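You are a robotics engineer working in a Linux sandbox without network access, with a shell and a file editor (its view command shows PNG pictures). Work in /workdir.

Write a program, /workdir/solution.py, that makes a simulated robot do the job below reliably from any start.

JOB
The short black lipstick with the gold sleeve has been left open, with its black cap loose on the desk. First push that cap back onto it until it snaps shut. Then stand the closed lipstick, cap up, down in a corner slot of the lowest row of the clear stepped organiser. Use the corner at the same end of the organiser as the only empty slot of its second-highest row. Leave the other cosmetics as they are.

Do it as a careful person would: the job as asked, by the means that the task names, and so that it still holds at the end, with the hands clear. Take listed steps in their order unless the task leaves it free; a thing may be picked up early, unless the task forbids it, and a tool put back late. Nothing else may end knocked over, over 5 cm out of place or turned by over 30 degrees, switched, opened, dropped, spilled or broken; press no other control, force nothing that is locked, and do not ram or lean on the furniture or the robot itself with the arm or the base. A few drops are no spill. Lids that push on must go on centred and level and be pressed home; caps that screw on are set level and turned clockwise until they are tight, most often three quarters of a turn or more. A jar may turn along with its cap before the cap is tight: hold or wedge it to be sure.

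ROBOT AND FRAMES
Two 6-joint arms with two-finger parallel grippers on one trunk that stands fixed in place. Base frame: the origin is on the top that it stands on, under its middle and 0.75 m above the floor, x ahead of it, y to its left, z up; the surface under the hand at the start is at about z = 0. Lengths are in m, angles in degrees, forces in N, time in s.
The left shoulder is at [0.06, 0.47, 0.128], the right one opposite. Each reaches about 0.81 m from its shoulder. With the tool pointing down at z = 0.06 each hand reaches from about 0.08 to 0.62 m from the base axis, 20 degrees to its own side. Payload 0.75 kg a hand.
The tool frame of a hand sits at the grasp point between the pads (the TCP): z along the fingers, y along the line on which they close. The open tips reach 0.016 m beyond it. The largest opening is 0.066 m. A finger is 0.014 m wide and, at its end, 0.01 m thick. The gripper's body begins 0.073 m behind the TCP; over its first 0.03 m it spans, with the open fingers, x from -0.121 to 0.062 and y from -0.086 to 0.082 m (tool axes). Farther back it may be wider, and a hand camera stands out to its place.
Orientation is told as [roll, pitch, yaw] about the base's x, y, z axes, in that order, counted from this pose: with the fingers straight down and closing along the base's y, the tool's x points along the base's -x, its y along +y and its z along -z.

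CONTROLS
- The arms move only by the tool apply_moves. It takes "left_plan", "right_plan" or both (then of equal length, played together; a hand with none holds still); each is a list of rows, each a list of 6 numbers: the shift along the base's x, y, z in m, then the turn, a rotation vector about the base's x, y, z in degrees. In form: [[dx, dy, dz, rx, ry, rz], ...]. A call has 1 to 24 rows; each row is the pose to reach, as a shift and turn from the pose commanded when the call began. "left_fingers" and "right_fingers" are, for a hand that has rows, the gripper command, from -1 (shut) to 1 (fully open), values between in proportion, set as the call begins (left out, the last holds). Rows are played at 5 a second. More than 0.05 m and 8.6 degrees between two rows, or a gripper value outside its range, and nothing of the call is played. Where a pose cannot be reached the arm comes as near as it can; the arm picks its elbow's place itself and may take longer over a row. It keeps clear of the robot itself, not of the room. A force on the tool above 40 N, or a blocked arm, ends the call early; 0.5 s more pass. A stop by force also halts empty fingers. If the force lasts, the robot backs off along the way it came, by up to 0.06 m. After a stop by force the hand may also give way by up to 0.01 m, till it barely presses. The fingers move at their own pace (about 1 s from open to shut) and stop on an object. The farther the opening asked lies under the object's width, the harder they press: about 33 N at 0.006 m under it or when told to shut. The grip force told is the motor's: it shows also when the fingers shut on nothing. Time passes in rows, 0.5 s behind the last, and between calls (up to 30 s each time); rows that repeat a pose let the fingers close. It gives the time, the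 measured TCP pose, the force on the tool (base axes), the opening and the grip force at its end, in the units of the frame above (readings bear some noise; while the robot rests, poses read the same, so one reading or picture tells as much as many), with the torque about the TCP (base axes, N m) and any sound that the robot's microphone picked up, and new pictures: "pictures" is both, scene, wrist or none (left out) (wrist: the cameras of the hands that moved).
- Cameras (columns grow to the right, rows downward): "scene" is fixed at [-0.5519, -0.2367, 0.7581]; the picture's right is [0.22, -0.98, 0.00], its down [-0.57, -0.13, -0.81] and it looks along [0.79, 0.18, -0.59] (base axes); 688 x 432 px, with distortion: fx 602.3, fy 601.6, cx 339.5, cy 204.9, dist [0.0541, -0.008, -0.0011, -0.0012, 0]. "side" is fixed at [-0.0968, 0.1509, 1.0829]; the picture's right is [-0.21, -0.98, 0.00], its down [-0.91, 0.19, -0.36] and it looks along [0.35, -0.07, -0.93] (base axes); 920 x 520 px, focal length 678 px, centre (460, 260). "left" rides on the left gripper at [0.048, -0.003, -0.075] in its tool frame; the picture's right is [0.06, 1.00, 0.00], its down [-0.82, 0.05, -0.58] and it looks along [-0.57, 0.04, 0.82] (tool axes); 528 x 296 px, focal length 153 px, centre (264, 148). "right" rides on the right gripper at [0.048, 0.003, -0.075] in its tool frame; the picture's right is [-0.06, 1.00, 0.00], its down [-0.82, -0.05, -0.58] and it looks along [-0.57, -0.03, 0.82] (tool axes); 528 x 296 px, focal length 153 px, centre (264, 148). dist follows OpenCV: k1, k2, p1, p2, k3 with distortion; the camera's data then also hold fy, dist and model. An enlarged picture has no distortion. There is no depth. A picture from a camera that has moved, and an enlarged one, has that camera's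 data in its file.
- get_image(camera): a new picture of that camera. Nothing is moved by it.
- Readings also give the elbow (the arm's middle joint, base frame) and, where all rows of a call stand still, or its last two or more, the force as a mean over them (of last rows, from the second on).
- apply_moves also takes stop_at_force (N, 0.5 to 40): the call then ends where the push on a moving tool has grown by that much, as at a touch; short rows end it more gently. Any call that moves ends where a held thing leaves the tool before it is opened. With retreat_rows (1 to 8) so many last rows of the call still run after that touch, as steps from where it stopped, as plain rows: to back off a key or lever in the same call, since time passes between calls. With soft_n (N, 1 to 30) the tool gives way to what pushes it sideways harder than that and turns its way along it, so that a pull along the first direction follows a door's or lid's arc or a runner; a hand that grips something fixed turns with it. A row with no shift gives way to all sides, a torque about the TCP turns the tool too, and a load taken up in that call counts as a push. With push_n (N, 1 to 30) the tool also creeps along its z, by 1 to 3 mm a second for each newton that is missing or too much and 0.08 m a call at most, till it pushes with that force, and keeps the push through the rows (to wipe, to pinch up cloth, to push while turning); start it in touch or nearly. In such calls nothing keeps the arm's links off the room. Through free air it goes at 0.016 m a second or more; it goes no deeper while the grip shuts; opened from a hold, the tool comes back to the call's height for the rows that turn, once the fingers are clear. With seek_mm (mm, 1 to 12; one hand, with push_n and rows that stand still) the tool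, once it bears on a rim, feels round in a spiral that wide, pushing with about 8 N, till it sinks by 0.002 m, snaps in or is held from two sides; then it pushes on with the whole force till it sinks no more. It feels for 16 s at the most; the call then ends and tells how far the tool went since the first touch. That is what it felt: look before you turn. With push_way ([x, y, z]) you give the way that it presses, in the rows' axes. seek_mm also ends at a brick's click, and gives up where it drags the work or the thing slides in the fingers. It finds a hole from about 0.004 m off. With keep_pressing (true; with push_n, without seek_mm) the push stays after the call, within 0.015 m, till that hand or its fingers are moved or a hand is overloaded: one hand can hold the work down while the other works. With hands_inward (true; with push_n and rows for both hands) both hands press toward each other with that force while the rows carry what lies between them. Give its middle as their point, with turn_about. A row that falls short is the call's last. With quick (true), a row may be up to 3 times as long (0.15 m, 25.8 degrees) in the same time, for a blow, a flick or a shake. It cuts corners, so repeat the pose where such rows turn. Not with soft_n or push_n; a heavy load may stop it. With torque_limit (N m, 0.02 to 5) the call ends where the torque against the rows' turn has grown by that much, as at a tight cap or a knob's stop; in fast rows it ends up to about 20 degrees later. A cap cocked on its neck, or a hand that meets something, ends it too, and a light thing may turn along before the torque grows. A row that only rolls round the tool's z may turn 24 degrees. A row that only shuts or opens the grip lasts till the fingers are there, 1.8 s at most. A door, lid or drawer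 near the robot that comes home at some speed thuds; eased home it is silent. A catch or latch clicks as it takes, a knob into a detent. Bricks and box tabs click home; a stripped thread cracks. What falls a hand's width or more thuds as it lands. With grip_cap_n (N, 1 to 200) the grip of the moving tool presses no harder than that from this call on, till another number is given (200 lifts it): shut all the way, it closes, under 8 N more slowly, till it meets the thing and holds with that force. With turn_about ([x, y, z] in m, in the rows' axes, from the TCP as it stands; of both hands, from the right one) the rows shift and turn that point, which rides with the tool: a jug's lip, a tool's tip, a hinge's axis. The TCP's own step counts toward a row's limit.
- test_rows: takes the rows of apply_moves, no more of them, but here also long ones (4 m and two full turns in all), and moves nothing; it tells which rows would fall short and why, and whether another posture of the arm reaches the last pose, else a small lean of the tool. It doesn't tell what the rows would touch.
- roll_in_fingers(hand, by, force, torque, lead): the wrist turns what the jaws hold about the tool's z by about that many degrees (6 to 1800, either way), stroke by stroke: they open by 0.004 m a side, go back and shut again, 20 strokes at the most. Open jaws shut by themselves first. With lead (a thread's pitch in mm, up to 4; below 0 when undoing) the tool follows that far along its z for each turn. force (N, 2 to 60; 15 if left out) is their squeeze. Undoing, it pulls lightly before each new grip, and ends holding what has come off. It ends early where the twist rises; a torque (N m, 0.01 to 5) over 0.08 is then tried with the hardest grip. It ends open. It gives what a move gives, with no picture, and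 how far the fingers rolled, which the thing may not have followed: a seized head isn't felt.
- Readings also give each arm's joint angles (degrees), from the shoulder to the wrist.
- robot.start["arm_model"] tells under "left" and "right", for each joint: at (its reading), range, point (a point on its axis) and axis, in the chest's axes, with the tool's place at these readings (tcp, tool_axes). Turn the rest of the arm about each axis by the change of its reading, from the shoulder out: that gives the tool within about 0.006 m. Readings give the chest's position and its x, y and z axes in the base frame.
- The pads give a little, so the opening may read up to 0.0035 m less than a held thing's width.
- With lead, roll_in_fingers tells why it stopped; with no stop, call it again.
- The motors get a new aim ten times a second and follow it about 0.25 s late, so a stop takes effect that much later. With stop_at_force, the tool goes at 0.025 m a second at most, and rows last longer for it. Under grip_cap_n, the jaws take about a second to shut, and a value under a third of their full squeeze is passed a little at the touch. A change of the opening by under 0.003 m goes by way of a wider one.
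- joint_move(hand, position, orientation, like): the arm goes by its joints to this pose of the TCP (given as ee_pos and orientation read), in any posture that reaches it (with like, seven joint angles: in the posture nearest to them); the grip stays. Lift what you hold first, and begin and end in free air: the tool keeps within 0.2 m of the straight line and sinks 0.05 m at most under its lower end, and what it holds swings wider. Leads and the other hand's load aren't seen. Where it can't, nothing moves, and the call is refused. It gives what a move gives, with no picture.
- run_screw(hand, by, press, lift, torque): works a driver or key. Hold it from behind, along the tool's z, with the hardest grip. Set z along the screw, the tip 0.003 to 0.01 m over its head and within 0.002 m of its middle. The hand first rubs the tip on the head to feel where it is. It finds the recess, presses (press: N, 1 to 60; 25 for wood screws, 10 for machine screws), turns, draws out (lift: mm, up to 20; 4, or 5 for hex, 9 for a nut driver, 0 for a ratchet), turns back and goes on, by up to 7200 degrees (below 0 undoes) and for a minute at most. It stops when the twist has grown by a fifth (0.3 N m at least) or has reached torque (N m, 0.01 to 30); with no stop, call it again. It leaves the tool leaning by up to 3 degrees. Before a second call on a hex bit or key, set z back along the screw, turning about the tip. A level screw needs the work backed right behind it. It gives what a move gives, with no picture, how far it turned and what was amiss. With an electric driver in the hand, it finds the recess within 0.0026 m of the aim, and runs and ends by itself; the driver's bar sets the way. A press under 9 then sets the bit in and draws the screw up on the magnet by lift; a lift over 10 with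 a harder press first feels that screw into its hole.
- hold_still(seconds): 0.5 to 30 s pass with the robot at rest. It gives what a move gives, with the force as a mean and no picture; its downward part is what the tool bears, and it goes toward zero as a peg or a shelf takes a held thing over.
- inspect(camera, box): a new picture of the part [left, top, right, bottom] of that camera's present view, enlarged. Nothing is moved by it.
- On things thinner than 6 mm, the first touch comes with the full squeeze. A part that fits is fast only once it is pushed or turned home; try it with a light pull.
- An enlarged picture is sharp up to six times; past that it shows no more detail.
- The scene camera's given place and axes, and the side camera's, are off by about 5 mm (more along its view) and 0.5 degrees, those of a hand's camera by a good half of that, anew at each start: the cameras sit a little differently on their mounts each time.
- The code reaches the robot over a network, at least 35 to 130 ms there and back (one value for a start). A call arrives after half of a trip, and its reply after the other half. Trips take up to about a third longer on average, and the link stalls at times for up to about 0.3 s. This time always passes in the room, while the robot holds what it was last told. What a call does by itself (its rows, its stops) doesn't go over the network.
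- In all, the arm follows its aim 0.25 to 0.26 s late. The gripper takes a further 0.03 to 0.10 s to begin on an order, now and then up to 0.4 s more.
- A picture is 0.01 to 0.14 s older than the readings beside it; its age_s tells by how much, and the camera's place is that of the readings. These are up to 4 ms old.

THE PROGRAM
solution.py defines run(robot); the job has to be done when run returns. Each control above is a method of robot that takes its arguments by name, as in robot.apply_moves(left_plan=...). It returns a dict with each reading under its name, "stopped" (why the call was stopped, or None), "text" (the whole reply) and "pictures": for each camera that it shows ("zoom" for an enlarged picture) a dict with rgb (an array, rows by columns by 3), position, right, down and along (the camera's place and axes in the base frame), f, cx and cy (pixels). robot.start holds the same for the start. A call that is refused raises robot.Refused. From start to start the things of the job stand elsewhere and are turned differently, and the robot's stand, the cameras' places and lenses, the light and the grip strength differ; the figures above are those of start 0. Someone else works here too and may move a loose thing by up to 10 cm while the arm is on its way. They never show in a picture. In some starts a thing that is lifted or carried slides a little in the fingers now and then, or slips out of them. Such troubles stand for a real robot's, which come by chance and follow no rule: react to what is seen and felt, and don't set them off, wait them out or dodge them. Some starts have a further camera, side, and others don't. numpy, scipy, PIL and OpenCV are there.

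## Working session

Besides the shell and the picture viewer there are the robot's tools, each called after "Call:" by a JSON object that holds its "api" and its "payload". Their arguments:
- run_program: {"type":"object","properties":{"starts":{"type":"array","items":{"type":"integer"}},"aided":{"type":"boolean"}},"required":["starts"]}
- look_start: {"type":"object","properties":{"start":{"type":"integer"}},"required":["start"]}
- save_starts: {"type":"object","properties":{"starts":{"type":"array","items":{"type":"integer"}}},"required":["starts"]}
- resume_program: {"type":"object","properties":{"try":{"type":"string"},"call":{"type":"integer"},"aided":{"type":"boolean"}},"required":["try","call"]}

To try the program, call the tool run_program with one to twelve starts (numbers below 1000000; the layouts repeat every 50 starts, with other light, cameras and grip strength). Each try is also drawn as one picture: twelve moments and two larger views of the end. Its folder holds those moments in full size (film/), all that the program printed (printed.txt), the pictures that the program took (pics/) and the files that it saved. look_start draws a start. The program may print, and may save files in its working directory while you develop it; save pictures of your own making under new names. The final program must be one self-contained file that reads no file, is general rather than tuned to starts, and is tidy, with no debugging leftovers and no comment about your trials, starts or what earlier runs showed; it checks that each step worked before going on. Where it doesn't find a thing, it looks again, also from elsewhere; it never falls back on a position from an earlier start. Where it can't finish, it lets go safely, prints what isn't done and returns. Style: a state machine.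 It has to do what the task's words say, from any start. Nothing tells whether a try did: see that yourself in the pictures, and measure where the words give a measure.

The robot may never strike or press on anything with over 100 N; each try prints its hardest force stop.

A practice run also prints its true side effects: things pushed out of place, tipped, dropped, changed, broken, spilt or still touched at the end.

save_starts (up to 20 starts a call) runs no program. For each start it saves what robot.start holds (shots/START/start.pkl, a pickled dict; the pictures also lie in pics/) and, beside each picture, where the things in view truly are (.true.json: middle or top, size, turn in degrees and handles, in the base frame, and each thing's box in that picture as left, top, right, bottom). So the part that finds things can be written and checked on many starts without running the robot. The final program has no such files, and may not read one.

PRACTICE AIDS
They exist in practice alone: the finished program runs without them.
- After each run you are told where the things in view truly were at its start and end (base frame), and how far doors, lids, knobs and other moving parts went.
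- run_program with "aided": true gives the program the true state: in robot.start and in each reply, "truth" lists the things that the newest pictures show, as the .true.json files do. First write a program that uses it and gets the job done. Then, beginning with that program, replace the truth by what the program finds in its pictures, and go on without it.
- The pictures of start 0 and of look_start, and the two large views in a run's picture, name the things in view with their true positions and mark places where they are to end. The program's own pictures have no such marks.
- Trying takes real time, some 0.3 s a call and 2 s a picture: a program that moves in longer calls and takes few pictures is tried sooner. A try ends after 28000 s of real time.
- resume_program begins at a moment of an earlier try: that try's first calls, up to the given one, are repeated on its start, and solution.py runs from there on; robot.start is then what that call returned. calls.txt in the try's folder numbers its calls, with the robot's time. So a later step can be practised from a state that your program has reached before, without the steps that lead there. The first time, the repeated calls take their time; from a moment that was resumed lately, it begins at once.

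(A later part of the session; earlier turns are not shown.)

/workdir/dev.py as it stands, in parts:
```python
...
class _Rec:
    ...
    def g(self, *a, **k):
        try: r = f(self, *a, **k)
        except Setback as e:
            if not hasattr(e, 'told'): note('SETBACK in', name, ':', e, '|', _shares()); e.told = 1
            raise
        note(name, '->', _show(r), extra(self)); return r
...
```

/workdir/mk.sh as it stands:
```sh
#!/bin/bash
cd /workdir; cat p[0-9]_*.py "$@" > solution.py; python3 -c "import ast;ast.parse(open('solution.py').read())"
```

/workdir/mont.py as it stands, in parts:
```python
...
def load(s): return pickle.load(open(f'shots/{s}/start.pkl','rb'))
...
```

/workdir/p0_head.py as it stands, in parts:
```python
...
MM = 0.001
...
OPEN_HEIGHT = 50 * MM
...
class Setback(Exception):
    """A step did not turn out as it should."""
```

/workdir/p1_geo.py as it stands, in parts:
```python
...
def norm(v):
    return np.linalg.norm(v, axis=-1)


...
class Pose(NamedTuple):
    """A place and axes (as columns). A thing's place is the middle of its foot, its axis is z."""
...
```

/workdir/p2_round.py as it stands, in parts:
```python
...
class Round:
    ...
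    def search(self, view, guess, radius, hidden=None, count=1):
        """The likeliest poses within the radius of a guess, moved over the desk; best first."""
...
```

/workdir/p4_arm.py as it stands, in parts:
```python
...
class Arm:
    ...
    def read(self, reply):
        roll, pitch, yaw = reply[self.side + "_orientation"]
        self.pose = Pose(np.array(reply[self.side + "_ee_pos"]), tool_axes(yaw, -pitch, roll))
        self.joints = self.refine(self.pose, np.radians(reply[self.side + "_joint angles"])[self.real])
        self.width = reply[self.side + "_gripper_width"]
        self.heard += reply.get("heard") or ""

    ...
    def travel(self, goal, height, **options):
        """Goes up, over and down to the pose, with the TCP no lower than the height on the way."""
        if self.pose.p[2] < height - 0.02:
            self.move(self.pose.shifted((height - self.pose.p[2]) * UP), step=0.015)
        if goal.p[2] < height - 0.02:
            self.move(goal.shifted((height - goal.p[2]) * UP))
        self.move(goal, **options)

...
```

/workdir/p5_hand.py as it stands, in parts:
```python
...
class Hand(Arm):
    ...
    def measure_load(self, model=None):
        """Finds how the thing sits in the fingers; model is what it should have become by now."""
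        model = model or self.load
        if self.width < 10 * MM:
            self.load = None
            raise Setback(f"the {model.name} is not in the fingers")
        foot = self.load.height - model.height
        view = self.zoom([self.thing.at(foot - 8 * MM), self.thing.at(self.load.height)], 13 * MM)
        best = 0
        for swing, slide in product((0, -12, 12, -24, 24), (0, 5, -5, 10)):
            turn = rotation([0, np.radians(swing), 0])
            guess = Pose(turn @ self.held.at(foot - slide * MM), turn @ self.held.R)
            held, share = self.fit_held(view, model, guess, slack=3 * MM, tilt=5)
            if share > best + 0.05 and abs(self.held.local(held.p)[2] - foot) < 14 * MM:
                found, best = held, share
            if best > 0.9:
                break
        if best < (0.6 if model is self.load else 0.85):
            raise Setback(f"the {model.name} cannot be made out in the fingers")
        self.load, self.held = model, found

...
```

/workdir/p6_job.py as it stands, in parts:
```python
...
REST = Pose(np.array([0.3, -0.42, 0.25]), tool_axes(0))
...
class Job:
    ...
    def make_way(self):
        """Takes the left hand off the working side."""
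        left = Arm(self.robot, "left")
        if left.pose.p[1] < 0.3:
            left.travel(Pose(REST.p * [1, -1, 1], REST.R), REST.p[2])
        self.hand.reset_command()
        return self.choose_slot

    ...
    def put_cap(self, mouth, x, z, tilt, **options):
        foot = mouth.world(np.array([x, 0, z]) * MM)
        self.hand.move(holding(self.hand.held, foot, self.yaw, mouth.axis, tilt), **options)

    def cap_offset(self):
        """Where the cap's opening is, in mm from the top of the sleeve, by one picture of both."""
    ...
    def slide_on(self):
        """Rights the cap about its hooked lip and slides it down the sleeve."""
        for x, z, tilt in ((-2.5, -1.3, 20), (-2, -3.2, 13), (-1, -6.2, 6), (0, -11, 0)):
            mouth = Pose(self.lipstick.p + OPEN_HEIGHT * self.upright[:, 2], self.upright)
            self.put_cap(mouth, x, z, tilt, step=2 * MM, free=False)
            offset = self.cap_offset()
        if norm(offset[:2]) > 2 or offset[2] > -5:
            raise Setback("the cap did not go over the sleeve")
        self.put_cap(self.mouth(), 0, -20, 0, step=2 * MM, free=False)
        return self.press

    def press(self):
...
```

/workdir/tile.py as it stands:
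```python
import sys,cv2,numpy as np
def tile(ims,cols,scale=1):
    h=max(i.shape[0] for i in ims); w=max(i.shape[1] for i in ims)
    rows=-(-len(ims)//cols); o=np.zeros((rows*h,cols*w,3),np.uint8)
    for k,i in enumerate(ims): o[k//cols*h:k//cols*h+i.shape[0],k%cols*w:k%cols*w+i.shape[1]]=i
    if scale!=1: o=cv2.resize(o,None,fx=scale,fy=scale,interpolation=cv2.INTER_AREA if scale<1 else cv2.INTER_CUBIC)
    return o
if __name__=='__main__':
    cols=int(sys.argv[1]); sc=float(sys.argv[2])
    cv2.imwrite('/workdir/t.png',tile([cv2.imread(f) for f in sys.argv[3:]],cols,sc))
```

View /workdir/runs/024_start29/fits0.png

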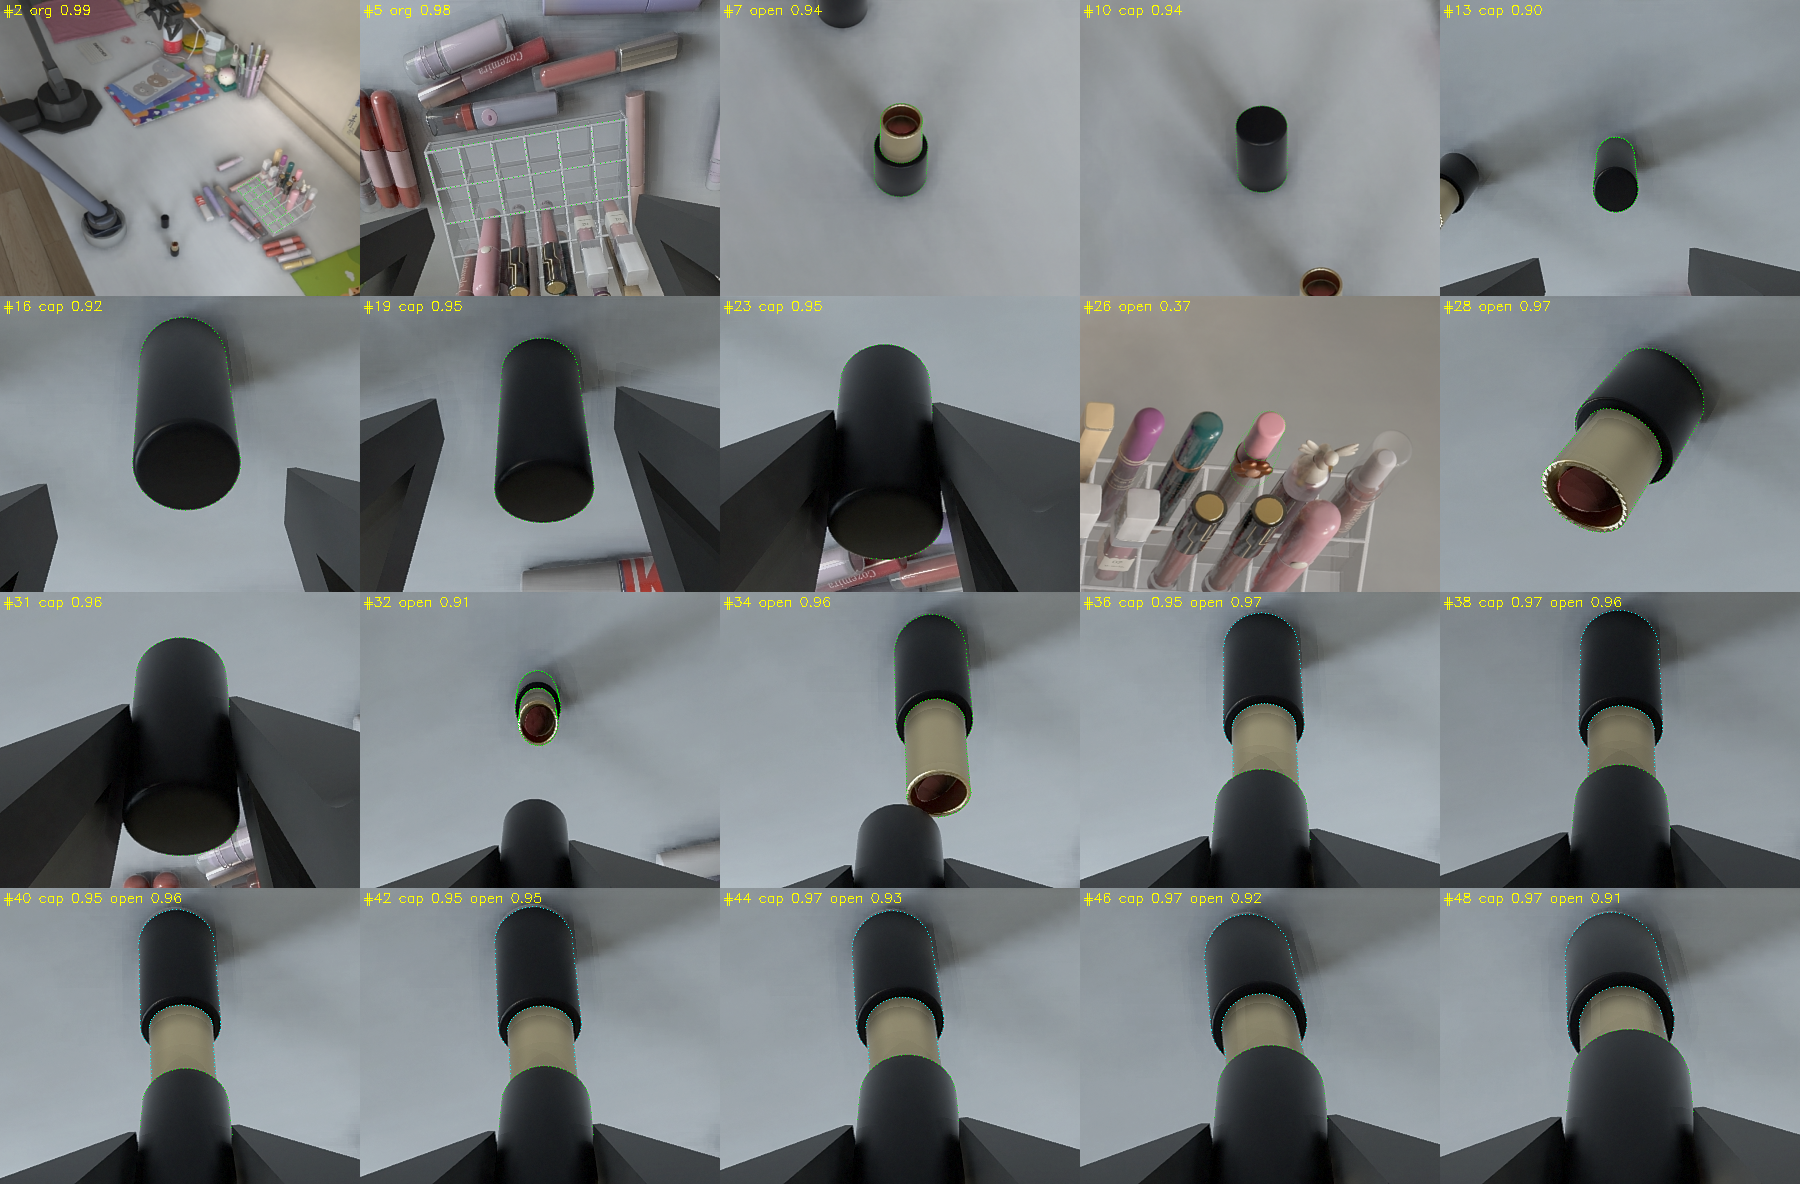

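```bash
cd /workdir && cat > so.py <<'E'
import sys,glob,re,numpy as np
np.set_printoptions(precision=1,suppress=True,linewidth=250)
for d in sorted(sum([glob.glob(f'runs/{a}_start*') for a in sys.argv[1:]],[])):
    L=open(d+'/notes.txt').read().split('\n')
    hs=[i for i,l in enumerate(L) if 'hook -> ' in l]
    for h in hs:
        out=[]; seq=[]
        for l in L[h-2:]:
            if 'slide_on' in l and 'hook' not in l or 'SETBACK' in l: break
            m=re.search(r'cap_offset -> \[(.*?)\] lip P\[(.*?)\] ax\[(.*?)\] capTilt \[(.*?)\]',l)
            if m: seq.append([np.array(g.split(),float) for g in m.groups()])
        for o,p,a,t in seq:
            out.append('%4.1f %4.1f %5.1f t%3.0f %2.0f'%(*o,*t))
        print(d[5:].ljust(11),'|'.join(out),'mv',seq[-1][1]-seq[0][1],'tip',seq[-1][2]-seq[0][2])
E
python3 so.py 021 022 023 024
```

```text
021_start22  4.0 -0.2   0.2 t 20 -1| 0.7 -0.2   0.2 t 23 -2| 0.4 -0.1  -0.7 t 22  1| 0.2  0.1  -1.7 t 17  2|-0.0 -0.0  -3.9 t  8  1| 0.2  0.0  -9.2 t -0  1 mv [-1.2  0.4 -1.5] tip [0.3 0.6]
021_start23  3.6  0.3   0.8 t 20 -1| 1.2 -0.1   0.2 t 24 -2| 1.1 -0.0   0.5 t 23  2| 0.7  0.1  -0.6 t 16  3| 0.4 -0.0  -2.4 t  8  4| 0.3  0.1  -9.1 t  1 -1 mv [-0.4  3.3  0.8] tip [ 1.2 -1.2]
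021_start24  3.7 -0.2   0.5 t 20 -2| 0.9 -0.4   1.1 t 24 -3| 0.9 -0.2   0.8 t 22  1| 0.6  0.1  -1.1 t 17  2| 0.3 -0.1  -3.5 t  8  2| 0.4  0.2  -9.8 t  0 -0 mv [-2.3  3.3  2. ] tip [ 0.1 -0.6]
021_start3   4.1 -0.5   1.0 t 20  0| 0.9  0.1   0.2 t 23 -0| 0.9  0.1  -1.1 t 22  1| 0.6 -0.0  -1.0 t 16  2| 0.2 -0.0  -3.4 t  6  2| 0.3 -0.0 -11.1 t  0 -0 mv [4.2 2.7 2.7] tip [ 0.  -0.1]
022_start1   4.0  0.3  -0.0 t 19 -1| 0.8 -0.1  -0.5 t 23 -1| 0.9  0.1  -1.3 t 23 -0| 0.5  0.0  -1.6 t 16 -0| 0.2 -0.0  -4.8 t  7 -1| 0.4  0.1 -11.5 t  1 -2 mv [-2.   6.4  4.4] tip [ 0.6 -1.6]
022_start10  4.6  0.0   1.3 t 20 -1| 0.9  0.1   0.9 t 23 -1| 0.7 -0.0  -0.4 t 22  0| 0.5  0.1  -1.3 t 18  0| 0.2 -0.0  -3.1 t  8  1| 0.4  0.0 -10.4 t  1 -1 mv [-0.6  7.2  4.6] tip [ 0.4 -1.4]
022_start11  3.7  0.5   0.6 t 20 -0| 0.9  0.0   0.1 t 23 -1| 0.9 -0.0  -1.2 t 24  1| 0.4  0.1  -1.1 t 15  3| 0.2  0.0  -3.3 t  6  2| 0.2 -0.1  -9.6 t  0  1 mv [ 4.  -1.  -0.1] tip [0.1 0.8]
022_start2   3.4  0.5   0.2 t 20 -1| 0.6  0.1  -0.3 t 22 -1| 0.6 -0.1  -0.1 t 21  1| 0.4  0.1  -0.8 t 16  2| 0.2 -0.0  -3.5 t  5  1| 0.2 -0.1  -8.3 t -0  1 mv [1.4 1.6 1.3] tip [-0.2  0.7]
022_start4   4.2 -0.4   1.1 t 20 -0| 0.8 -0.1   0.8 t 23 -1| 0.8  0.1  -1.2 t 22 -0| 0.8  0.1  -0.9 t 18 -0| 0.2  0.1  -4.1 t  7 -1| 0.4 -0.0 -11.3 t -0 -1 mv [1.7 1.6 0.6] tip [-0.4 -0.6]
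022_start5   4.2  0.3   0.9 t 20 -1| 0.6 -0.1   0.3 t 24 -3| 0.7  0.1  -0.6 t 23  1| 0.5  0.1  -0.8 t 17  2| 0.2 -0.0  -2.4 t  8  3| 0.4  0.0  -8.7 t  0  1 mv [0.3 2.2 2.2] tip [0.2 0.2]
022_start7   4.1 -0.4   0.3 t 21 -1| 1.1 -0.3   1.5 t 22 -0| 0.9 -0.1  -0.2 t 22  0| 0.5 -0.0  -0.8 t 15  3|-0.1 -0.1  -3.5 t  7  4|-0.2 -0.1  -8.4 t  0  3 mv [ 1.  -4.1 -2.1] tip [0.3 2.6]
022_start8   4.2  0.2   0.2 t 20 -0| 0.8  0.0  -0.2 t 23 -0| 0.8 -0.0  -1.1 t 22  1| 0.4  0.0  -1.3 t 14  2| 0.1 -0.0  -6.0 t  4  1| 0.4  0.1 -10.7 t -0 -1 mv [ 4.8 -0.7  1.1] tip [-0.5 -1.2]
023_start12  4.5 -0.1   0.3 t 20 -0| 0.5 -0.1  -0.1 t 22  0| 0.5 -0.1  -0.5 t 21  2| 0.5 -0.1  -0.4 t 12  2| 0.2 -0.1  -2.5 t  5  3| 0.3 -0.2  -8.4 t -0  3 mv [ 2.4 -5.  -1.8] tip [0.3 2.1]
023_start13  3.9  0.2   0.8 t 20 -0| 0.8  0.1   0.3 t 23 -1| 0.9 -0.1  -0.6 t 23  1| 0.5  0.1  -0.7 t 16  4| 0.3  0.0  -1.9 t  7  3| 0.3 -0.0  -5.1 t  1  3 mv [ 1.1 -2.7 -2.1] tip [1.1 2. ]
023_start14  4.1 -0.1   0.7 t 20 -1| 0.5 -0.2   0.5 t 22 -2| 0.6  0.0  -1.4 t 22 -0| 0.3  0.1  -1.3 t 17  0| 0.0  0.0  -4.2 t  7 -1| 0.3  0.1 -12.2 t -0 -1 mv [-1.2  3.9  3.5] tip [-0.3 -1.1]
023_start15  4.0  0.1   0.6 t 20 -1| 0.8 -0.2  -0.1 t 24 -2| 1.0 -0.0  -0.4 t 23  1| 0.4  0.1  -1.4 t 15  4| 0.3 -0.0  -3.1 t  7  3| 0.3  0.0  -9.0 t  0  1 mv [3.5 0.  1.5] tip [0.1 0. ]
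023_start17  4.1  0.3   1.0 t 20 -1| 0.8  0.2   0.7 t 22 -2| 0.9  0.0  -1.3 t 23 -1| 0.6  0.1  -0.7 t 16  3| 0.3  0.0  -2.2 t  8  2| 0.2  0.1  -9.8 t  1 -0 mv [ 0.  -2.4 -3.1] tip [1.2 0. ]
023_start18  3.1  0.5   0.6 t 20 -1| 0.7  0.0   0.6 t 22 -1| 0.7 -0.2  -0.2 t 23 -0| 0.2  0.0  -1.2 t 16  1| 0.1 -0.0  -3.2 t  7  2| 0.0 -0.1  -9.2 t  1  1 mv [-0.1 -1.2 -2.2] tip [1.2 0.5]
023_start19  4.5 -0.6   1.3 t 20 -0| 1.1 -0.2   0.3 t 25  1| 1.0  0.1  -1.2 t 24  3| 0.8  0.0  -1.0 t 17  4| 0.2 -0.1  -4.7 t  6  2| 0.5 -0.2 -12.2 t  0  0 mv [2.8 0.9 1. ] tip [0.  0.2]
023_start20  4.2  0.0   0.6 t 20 -1| 0.7 -0.1   0.1 t 23 -2| 0.7  0.0  -1.2 t 22 -0| 0.5  0.1  -1.3 t 17  2| 0.0 -0.0  -5.2 t  6 -0| 0.4  0.1 -11.3 t  0 -1 mv [1.3 4.4 1.6] tip [-0.6 -1.2]
023_start21  4.2  0.4   0.9 t 20 -1| 0.7  0.2   0.5 t 23 -1| 0.6 -0.0  -0.1 t 23  2| 0.4  0.1  -1.1 t 17  0| 0.1  0.0  -2.8 t  8  1| 0.1  0.1 -11.7 t  1 -0 mv [-1.2  3.5  1.9] tip [ 0.7 -0.6]
023_start25  3.6 -0.1   0.5 t 20 -1| 0.7 -0.2  -0.2 t 24 -1| 0.9 -0.1  -1.0 t 23  0| 0.4  0.0  -1.3 t 17  1| 0.2  0.0  -3.3 t  8  0| 0.1  0.2 -10.5 t  1 -2 mv [-0.4  2.1  1.2] tip [ 1.1 -2.1]
023_start6   4.1  0.3   1.3 t 20 -0| 0.7 -0.2   1.2 t 22 -1| 0.9  0.0  -0.8 t 24  1| 0.5  0.1  -1.0 t 16  2| 0.2  0.0  -2.5 t  6  1| 0.1 -0.0  -9.4 t  2  1 mv [ 1.3 -1.1 -1.4] tip [1.4 0.4]
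023_start9   3.7 -0.2   0.9 t 20 -0| 0.5 -0.2   0.9 t 21 -0| 0.7 -0.1  -1.0 t 23  1| 0.4  0.1  -1.1 t 15  1| 0.1 -0.0  -4.3 t  6  0| 0.3 -0.1 -10.1 t  0  0 mv [2.9 1.  1.6] tip [-0.2  0. ]
024_start17  4.0 -0.5   1.5 t 19 -1| 0.8 -0.1   0.8 t 22  0| 0.9 -0.1  -0.9 t 23 -0| 0.7  0.1  -0.6 t 16  1| 0.2 -0.0  -2.5 t  8  1| 0.2 -0.1 -10.1 t  1  1 mv [ 0.3 -2.1 -3.4] tip [0.7 1.7]
024_start26  4.0  0.2   0.7 t 20 -1| 0.9  0.1   0.3 t 24 -1| 0.7 -0.0  -0.2 t 22  0| 0.2  0.1  -1.0 t 14  3| 0.1 -0.0  -2.6 t  6  3| 0.2 -0.0  -8.6 t -0  0 mv [-0.4 -2.5 -1.3] tip [0.  0.2]
024_start27  4.1 -0.1   1.4 t 20 -1| 0.8 -0.1   1.4 t 22 -2| 0.6 -0.1  -0.7 t 21  1| 0.3 -0.1  -0.4 t 13  1| 0.3 -0.1  -4.7 t  6  1| 0.3 -0.2  -9.5 t  0  2 mv [ 2.1 -0.7 -1.2] tip [0.4 0.9]
024_start28  4.7  0.2   0.5 t 20 -1| 0.8  0.1  -0.0 t 23 -2| 0.8 -0.1  -0.9 t 23  0| 0.5  0.1  -1.1 t 17  1| 0.3  0.1  -4.4 t  6  0| 0.3  0.2 -12.1 t  1 -2 mv [0.7 5.1 3. ] tip [ 1.3 -1.5]
024_start29  2.7  0.1   0.6 t 20 -1| 0.6 -0.2   0.3 t 22  0| 0.7 -0.0  -1.1 t 22  2| 0.3  0.1  -1.0 t 14  4| 0.3  0.0  -1.9 t  7  6| 0.2 -0.1  -3.7 t  0  5 mv [ 2.6 -5.3 -2.3] tip [0.8 3.8]
024_start30  3.6  0.5   0.7 t 20 -1| 0.9  0.0   0.2 t 23 -2| 0.8 -0.1  -0.6 t 22  0| 0.4  0.0  -1.0 t 14  1| 0.2 -0.0  -2.7 t  7  1| 0.4  0.1 -11.2 t  1 -1 mv [-1.8  0.3 -0.4] tip [ 0.5 -0.3]
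024_start31  4.0  0.1   1.4 t 20 -2| 0.8 -0.1   1.1 t 22 -2| 0.7 -0.1  -1.1 t 22  0| 0.4  0.0  -1.3 t 18  0|-0.1 -0.0  -2.7 t  8  2|-0.5  0.2 -10.8 t  0 -0 mv [-3.8  2.2  0.6] tip [ 0.6 -0.9]
024_start32  3.1  0.3   1.4 t 20 -1| 0.8  0.1   1.7 t 23 -2| 0.7 -0.1   0.1 t 22  2| 0.3  0.1  -1.1 t 14  2|-0.0 -0.1  -4.5 t  5  2| 0.1 -0.2  -9.4 t -0  2 mv [2.4 0.3 1.9] tip [-0.3  1.4]
024_start33  3.5 -0.3   1.3 t 20 -0| 0.9 -0.3   0.9 t 23 -0| 1.0  0.1  -0.9 t 24  1| 0.4  0.0  -1.0 t 14  3| 0.1 -0.1  -4.5 t  6  2|-0.2 -0.1 -10.2 t  0  2 mv [ 4.3 -4.  -0.6] tip [0.  1.5]
024_start34  3.4  0.2   1.0 t 20 -1| 0.8  0.2   0.9 t 22 -1| 0.8  0.0  -1.4 t 24  0| 0.6  0.1  -1.0 t 17  2| 0.1 -0.0  -3.2 t  8  2| 0.2 -0.1 -10.2 t  1  1 mv [-2.   0.1  0. ] tip [1.  0.4]
024_start36  3.3  0.4   0.1 t 20 -1| 0.7  0.1   0.0 t 23 -1| 0.6 -0.0  -1.1 t 22 -0| 0.4  0.1  -1.1 t 17  1| 0.2  0.0  -2.2 t 10  2| 0.2  0.1 -12.1 t  1 -1 mv [-1.7  1.8 -1.4] tip [ 0.5 -0.8]
024_start37  3.2  0.5   0.7 t 20 -1| 1.1  0.1   0.1 t 24 -1| 1.1  0.1  -0.7 t 22  0| 0.7  0.1  -0.8 t 17  1| 0.2  0.0  -3.1 t  6  2|-0.0 -0.1  -9.7 t  1  0 mv [-0.3  1.4 -0.5] tip [1. 0.]
```

```bash
cd /workdir && cat > pv.py <<'E'
import sys,pickle,cv2,numpy as np
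from tile import tile
d=sys.argv[1]; L=pickle.load(open(f'runs/{d}/log.pkl','rb')); ims=[]
a,b=int(sys.argv[2]),int(sys.argv[3])
for i in range(a,b+1):
    n,k,o=L[i]
    print(i,n,'t=%.1f'%o.get('time',0),np.round(np.array(o.get('right_ee_pos',[0]))*1000,1),o.get('right_orientation'),o.get('right_mean force') or o.get('right_wrist_force'),o.get('heard'),o.get('stopped'))
    for c,p in (o.get('pictures') or {}).items():
        im=cv2.resize(np.asarray(p['rgb'])[...,::-1],(528,296)); cv2.putText(im,'#%d %s'%(i,k.get('camera')),(4,16),0,.5,(0,255,255)); ims.append(im)
if ims: cv2.imwrite('t.png',tile(ims,3))
E
python3 pv.py 024_start29 43 60; python3 - <<'E'
import pickle
L=pickle.load(open('/workdir/runs/024_start31/log.pkl','rb'))
print(L[0][2]['left_ee_pos'],L[0][2]['left_orientation'],L[0][2]['left_joint angles']); print(L[1][2]['text'][:900])
E
```

```text
43 apply_moves t=59.4 [ 111.9 -117.    87.2] [0.5, -31.6, -11.8] [-1.7, 9.0, 1.3] None None
44 inspect t=0.0 [0] None None None None
45 apply_moves t=62.1 [ 117.  -118.4   85.7] [1.0, -24.6, -11.6] [-0.6, 2.2, 0.9] None None
46 inspect t=0.0 [0] None None None None
47 apply_moves t=65.3 [ 120.2 -121.6   83.1] [1.1, -18.5, -11.5] [-0.6, 2.7, 7.3] None None
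48 inspect t=0.0 [0] None None None None
49 apply_moves t=68.8 [ 120.4 -122.3  132.2] [0.9, -18.6, -11.4] [0.0, -2.0, -3.5] None None
50 joint_move t=69.7 [ 120.5 -122.2  132.3] [1.0, -18.6, -11.5] [0.5, 3.3, -0.2] None None
51 joint_move t=70.5 [ 120.5 -122.2  132.3] [1.0, -18.6, -11.5] [-0.9, 3.6, 0.0] None None
52 inspect t=0.0 [0] None None None None
53 inspect t=0.0 [0] None None None None
54 get_image t=0.0 [0] None None None None
55 get_image t=0.0 [0] None None None None
56 inspect t=0.0 [0] None None None None
57 get_image t=0.0 [0] None None None None
58 apply_moves t=81.0 [ 121.  -122.9  199.3] [1.0, -18.7, -11.5] [-0.5, 3.6, 0.7] None None
59 apply_moves t=86.8 [ 299.4 -421.3  251.1] [-0.4, -0.1, -0.2] [-9.0, -0.9, -7.9] None None
60 apply_moves t=87.8 [ 299.4 -420.8  251.2] [-0.1, -0.1, 0.2] [2.8, 0.4, -0.5] None None
[0.2895, -0.0066, 0.1909] [0.7, 0.4, -0.2] [64.3, 40.8, 0.0, 34.8, 0.1, 105.2, 64.1]
time: 2.2
left_ee_pos: [0.2865, -0.0006, 0.2375]
left_orientation: [-0.4, -0.1, -0.1]
left_wrist_force: [-0.5, 4.0, -0.9]
left_moment: [-0.38, -0.07, -0.07]
left_gripper_width: 0.066
left_grip_force: 0.0
left_joint angles: [64.3, 47.3, 0.0, 12.8, 0.1, 119.5, 64.1]
left_elbow: [0.1754, 0.2352, 0.289]
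left hand out of reach, approached as far as the arm can: row 6 (row 6: the arm is stretched; short by 0.011 m and 1.0 degrees)
right_ee_pos: [0.3475, -0.4017, 0.2161]
right_orientation: [0.0, 0.5, 0.1]
right_wrist_force: [1.9, 0.3, 2.7]
right_moment: [-0.14, 0.3, -0.03]
right_gripper_width: 0.0661
right_grip_force: 0.0
right_joint angles: [13.3, -11.6, 0.0, 105.0, 0.1, 87.1, 13.2]
right_elbow: [0.0582, -0.4678, 0.4359]
left joints allow a turn about the tool's z of: [240.0, -110.0]
chest position: [-0.0, -0.0, 0.1282]
chest axes: [[1.0, 0.0, 0.0], [0.0, 1.0, 0.0], [0.0, 0.0, 1.0]]
```

View /workdir/t.png

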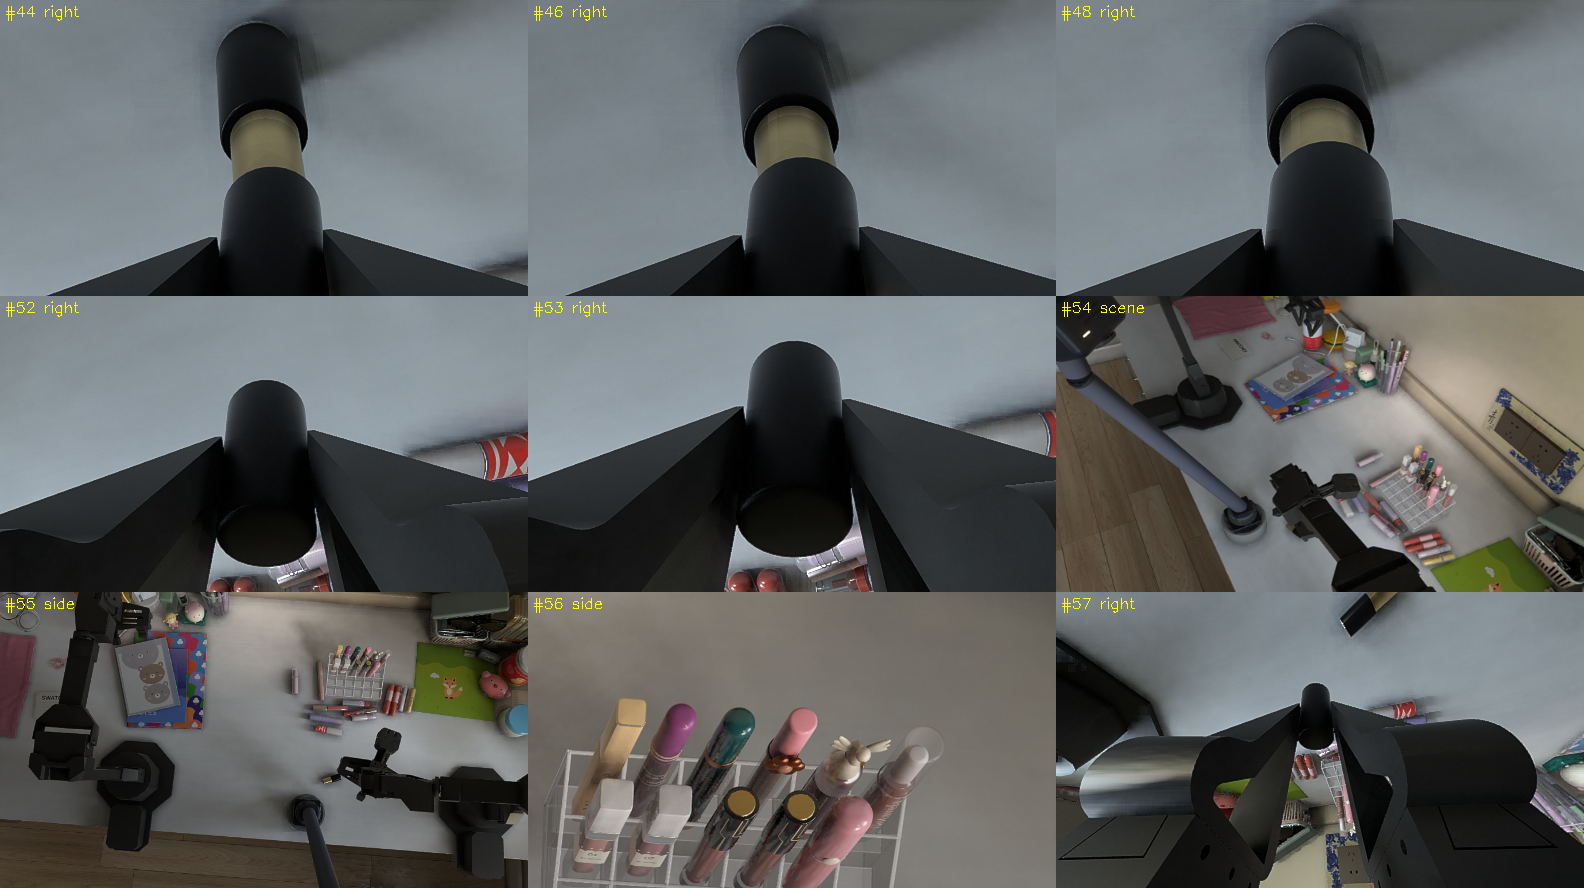

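```bash
cd /workdir && python3 - <<'E'
import pickle,glob,numpy as np
for f in sorted(glob.glob('shots/*/start.pkl'),key=lambda f:int(f.split('/')[1])):
    s=pickle.load(open(f,'rb'))
    if s['left_ee_pos'][1]<0.3: print(f.split('/')[1],np.round(s['left_ee_pos'],2),np.round(s['right_ee_pos'],2),end=' | ')
def sub(f,a,b,n=1):
    s=open(f).read(); assert s.count(a)==n,(f,a,s.count(a)); open(f,'w').write(s.replace(a,b))
sub('p6_job.py','''        for x, z, tilt in ((-2.5, -1.3, 20), (-2, -3.2, 13), (-1, -6.2, 6), (0, -11, 0)):
            mouth = Pose(self.lipstick.p + OPEN_HEIGHT * self.upright[:, 2], self.upright)
            self.put_cap(mouth, x, z, tilt, step=2 * MM, free=False)
            offset = self.cap_offset()
        if norm(offset[:2]) > 2 or offset[2] > -5:
            raise Setback("the cap did not go over the sleeve")
        self.put_cap(self.mouth(), 0, -20, 0, step=2 * MM, free=False)
        return self.press
''','''        depth = 0
        for x, farther, tilt in ((-2.5, 1.3, 20), (-2, 1.8, 13), (-1, 3, 6), *[(0, 4, 0)] * 7):
            mouth = Pose(self.lipstick.p + OPEN_HEIGHT * self.upright[:, 2], self.upright)
            self.put_cap(mouth, x, -depth - farther, tilt, step=2 * MM, free=False)
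            offset = self.cap_offset()
            depth = max(-offset[2], 0.7)
            if norm(offset[:2]) > 2.5:
                break
            if depth > 8:
                self.put_cap(self.mouth(), 0, -20, 0, step=2 * MM, free=False)
                return self.press
        raise Setback("the cap did not go over the sleeve")
''')
sub('p6_job.py','left.travel(Pose(REST.p * [1, -1, 1], REST.R), REST.p[2])','left.travel(Pose(REST.p * [1, -1, 1], REST.R), 0.19)')
sub('p5_hand.py','''        best = 0
''','''        best, (least, leeway) = 0, (0.6, 14 * MM) if model is self.load else (0.85, 7 * MM)
''')
sub('p5_hand.py','- foot) < 14 * MM:','- foot) < leeway:')
sub('p5_hand.py','if best < (0.6 if model is self.load else 0.85):','if best < least:')
E
./mk.sh dev.py
```

```text
2 [ 0.29 -0.02  0.19] [ 0.37 -0.46  0.26] | 3 [ 0.29 -0.01  0.19] [ 0.31 -0.46  0.28] | 5 [ 0.29 -0.    0.19] [ 0.35 -0.45  0.25] | 13 [ 0.29 -0.02  0.19] [ 0.25 -0.38  0.31] | 15 [ 0.29 -0.02  0.19] [ 0.39 -0.42  0.23] | 17 [ 0.29 -0.01  0.19] [ 0.32 -0.44  0.29] | 19 [ 0.29 -0.01  0.19] [ 0.28 -0.31  0.3 ] | 21 [ 0.29 -0.01  0.19] [ 0.36 -0.37  0.25] | 22 [ 0.29 -0.01  0.19] [ 0.36 -0.45  0.31] | 23 [ 0.29 -0.01  0.19] [ 0.32 -0.48  0.24] | 25 [ 0.29 -0.    0.19] [ 0.33 -0.45  0.22] | 26 [ 0.29 -0.02  0.19] [ 0.33 -0.38  0.27] | 31 [ 0.29 -0.01  0.19] [ 0.35 -0.4   0.22] | 32 [ 0.29 -0.02  0.19] [ 0.35 -0.4   0.25] | 38 [ 0.29 -0.01  0.19] [ 0.27 -0.4   0.31] | 
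```

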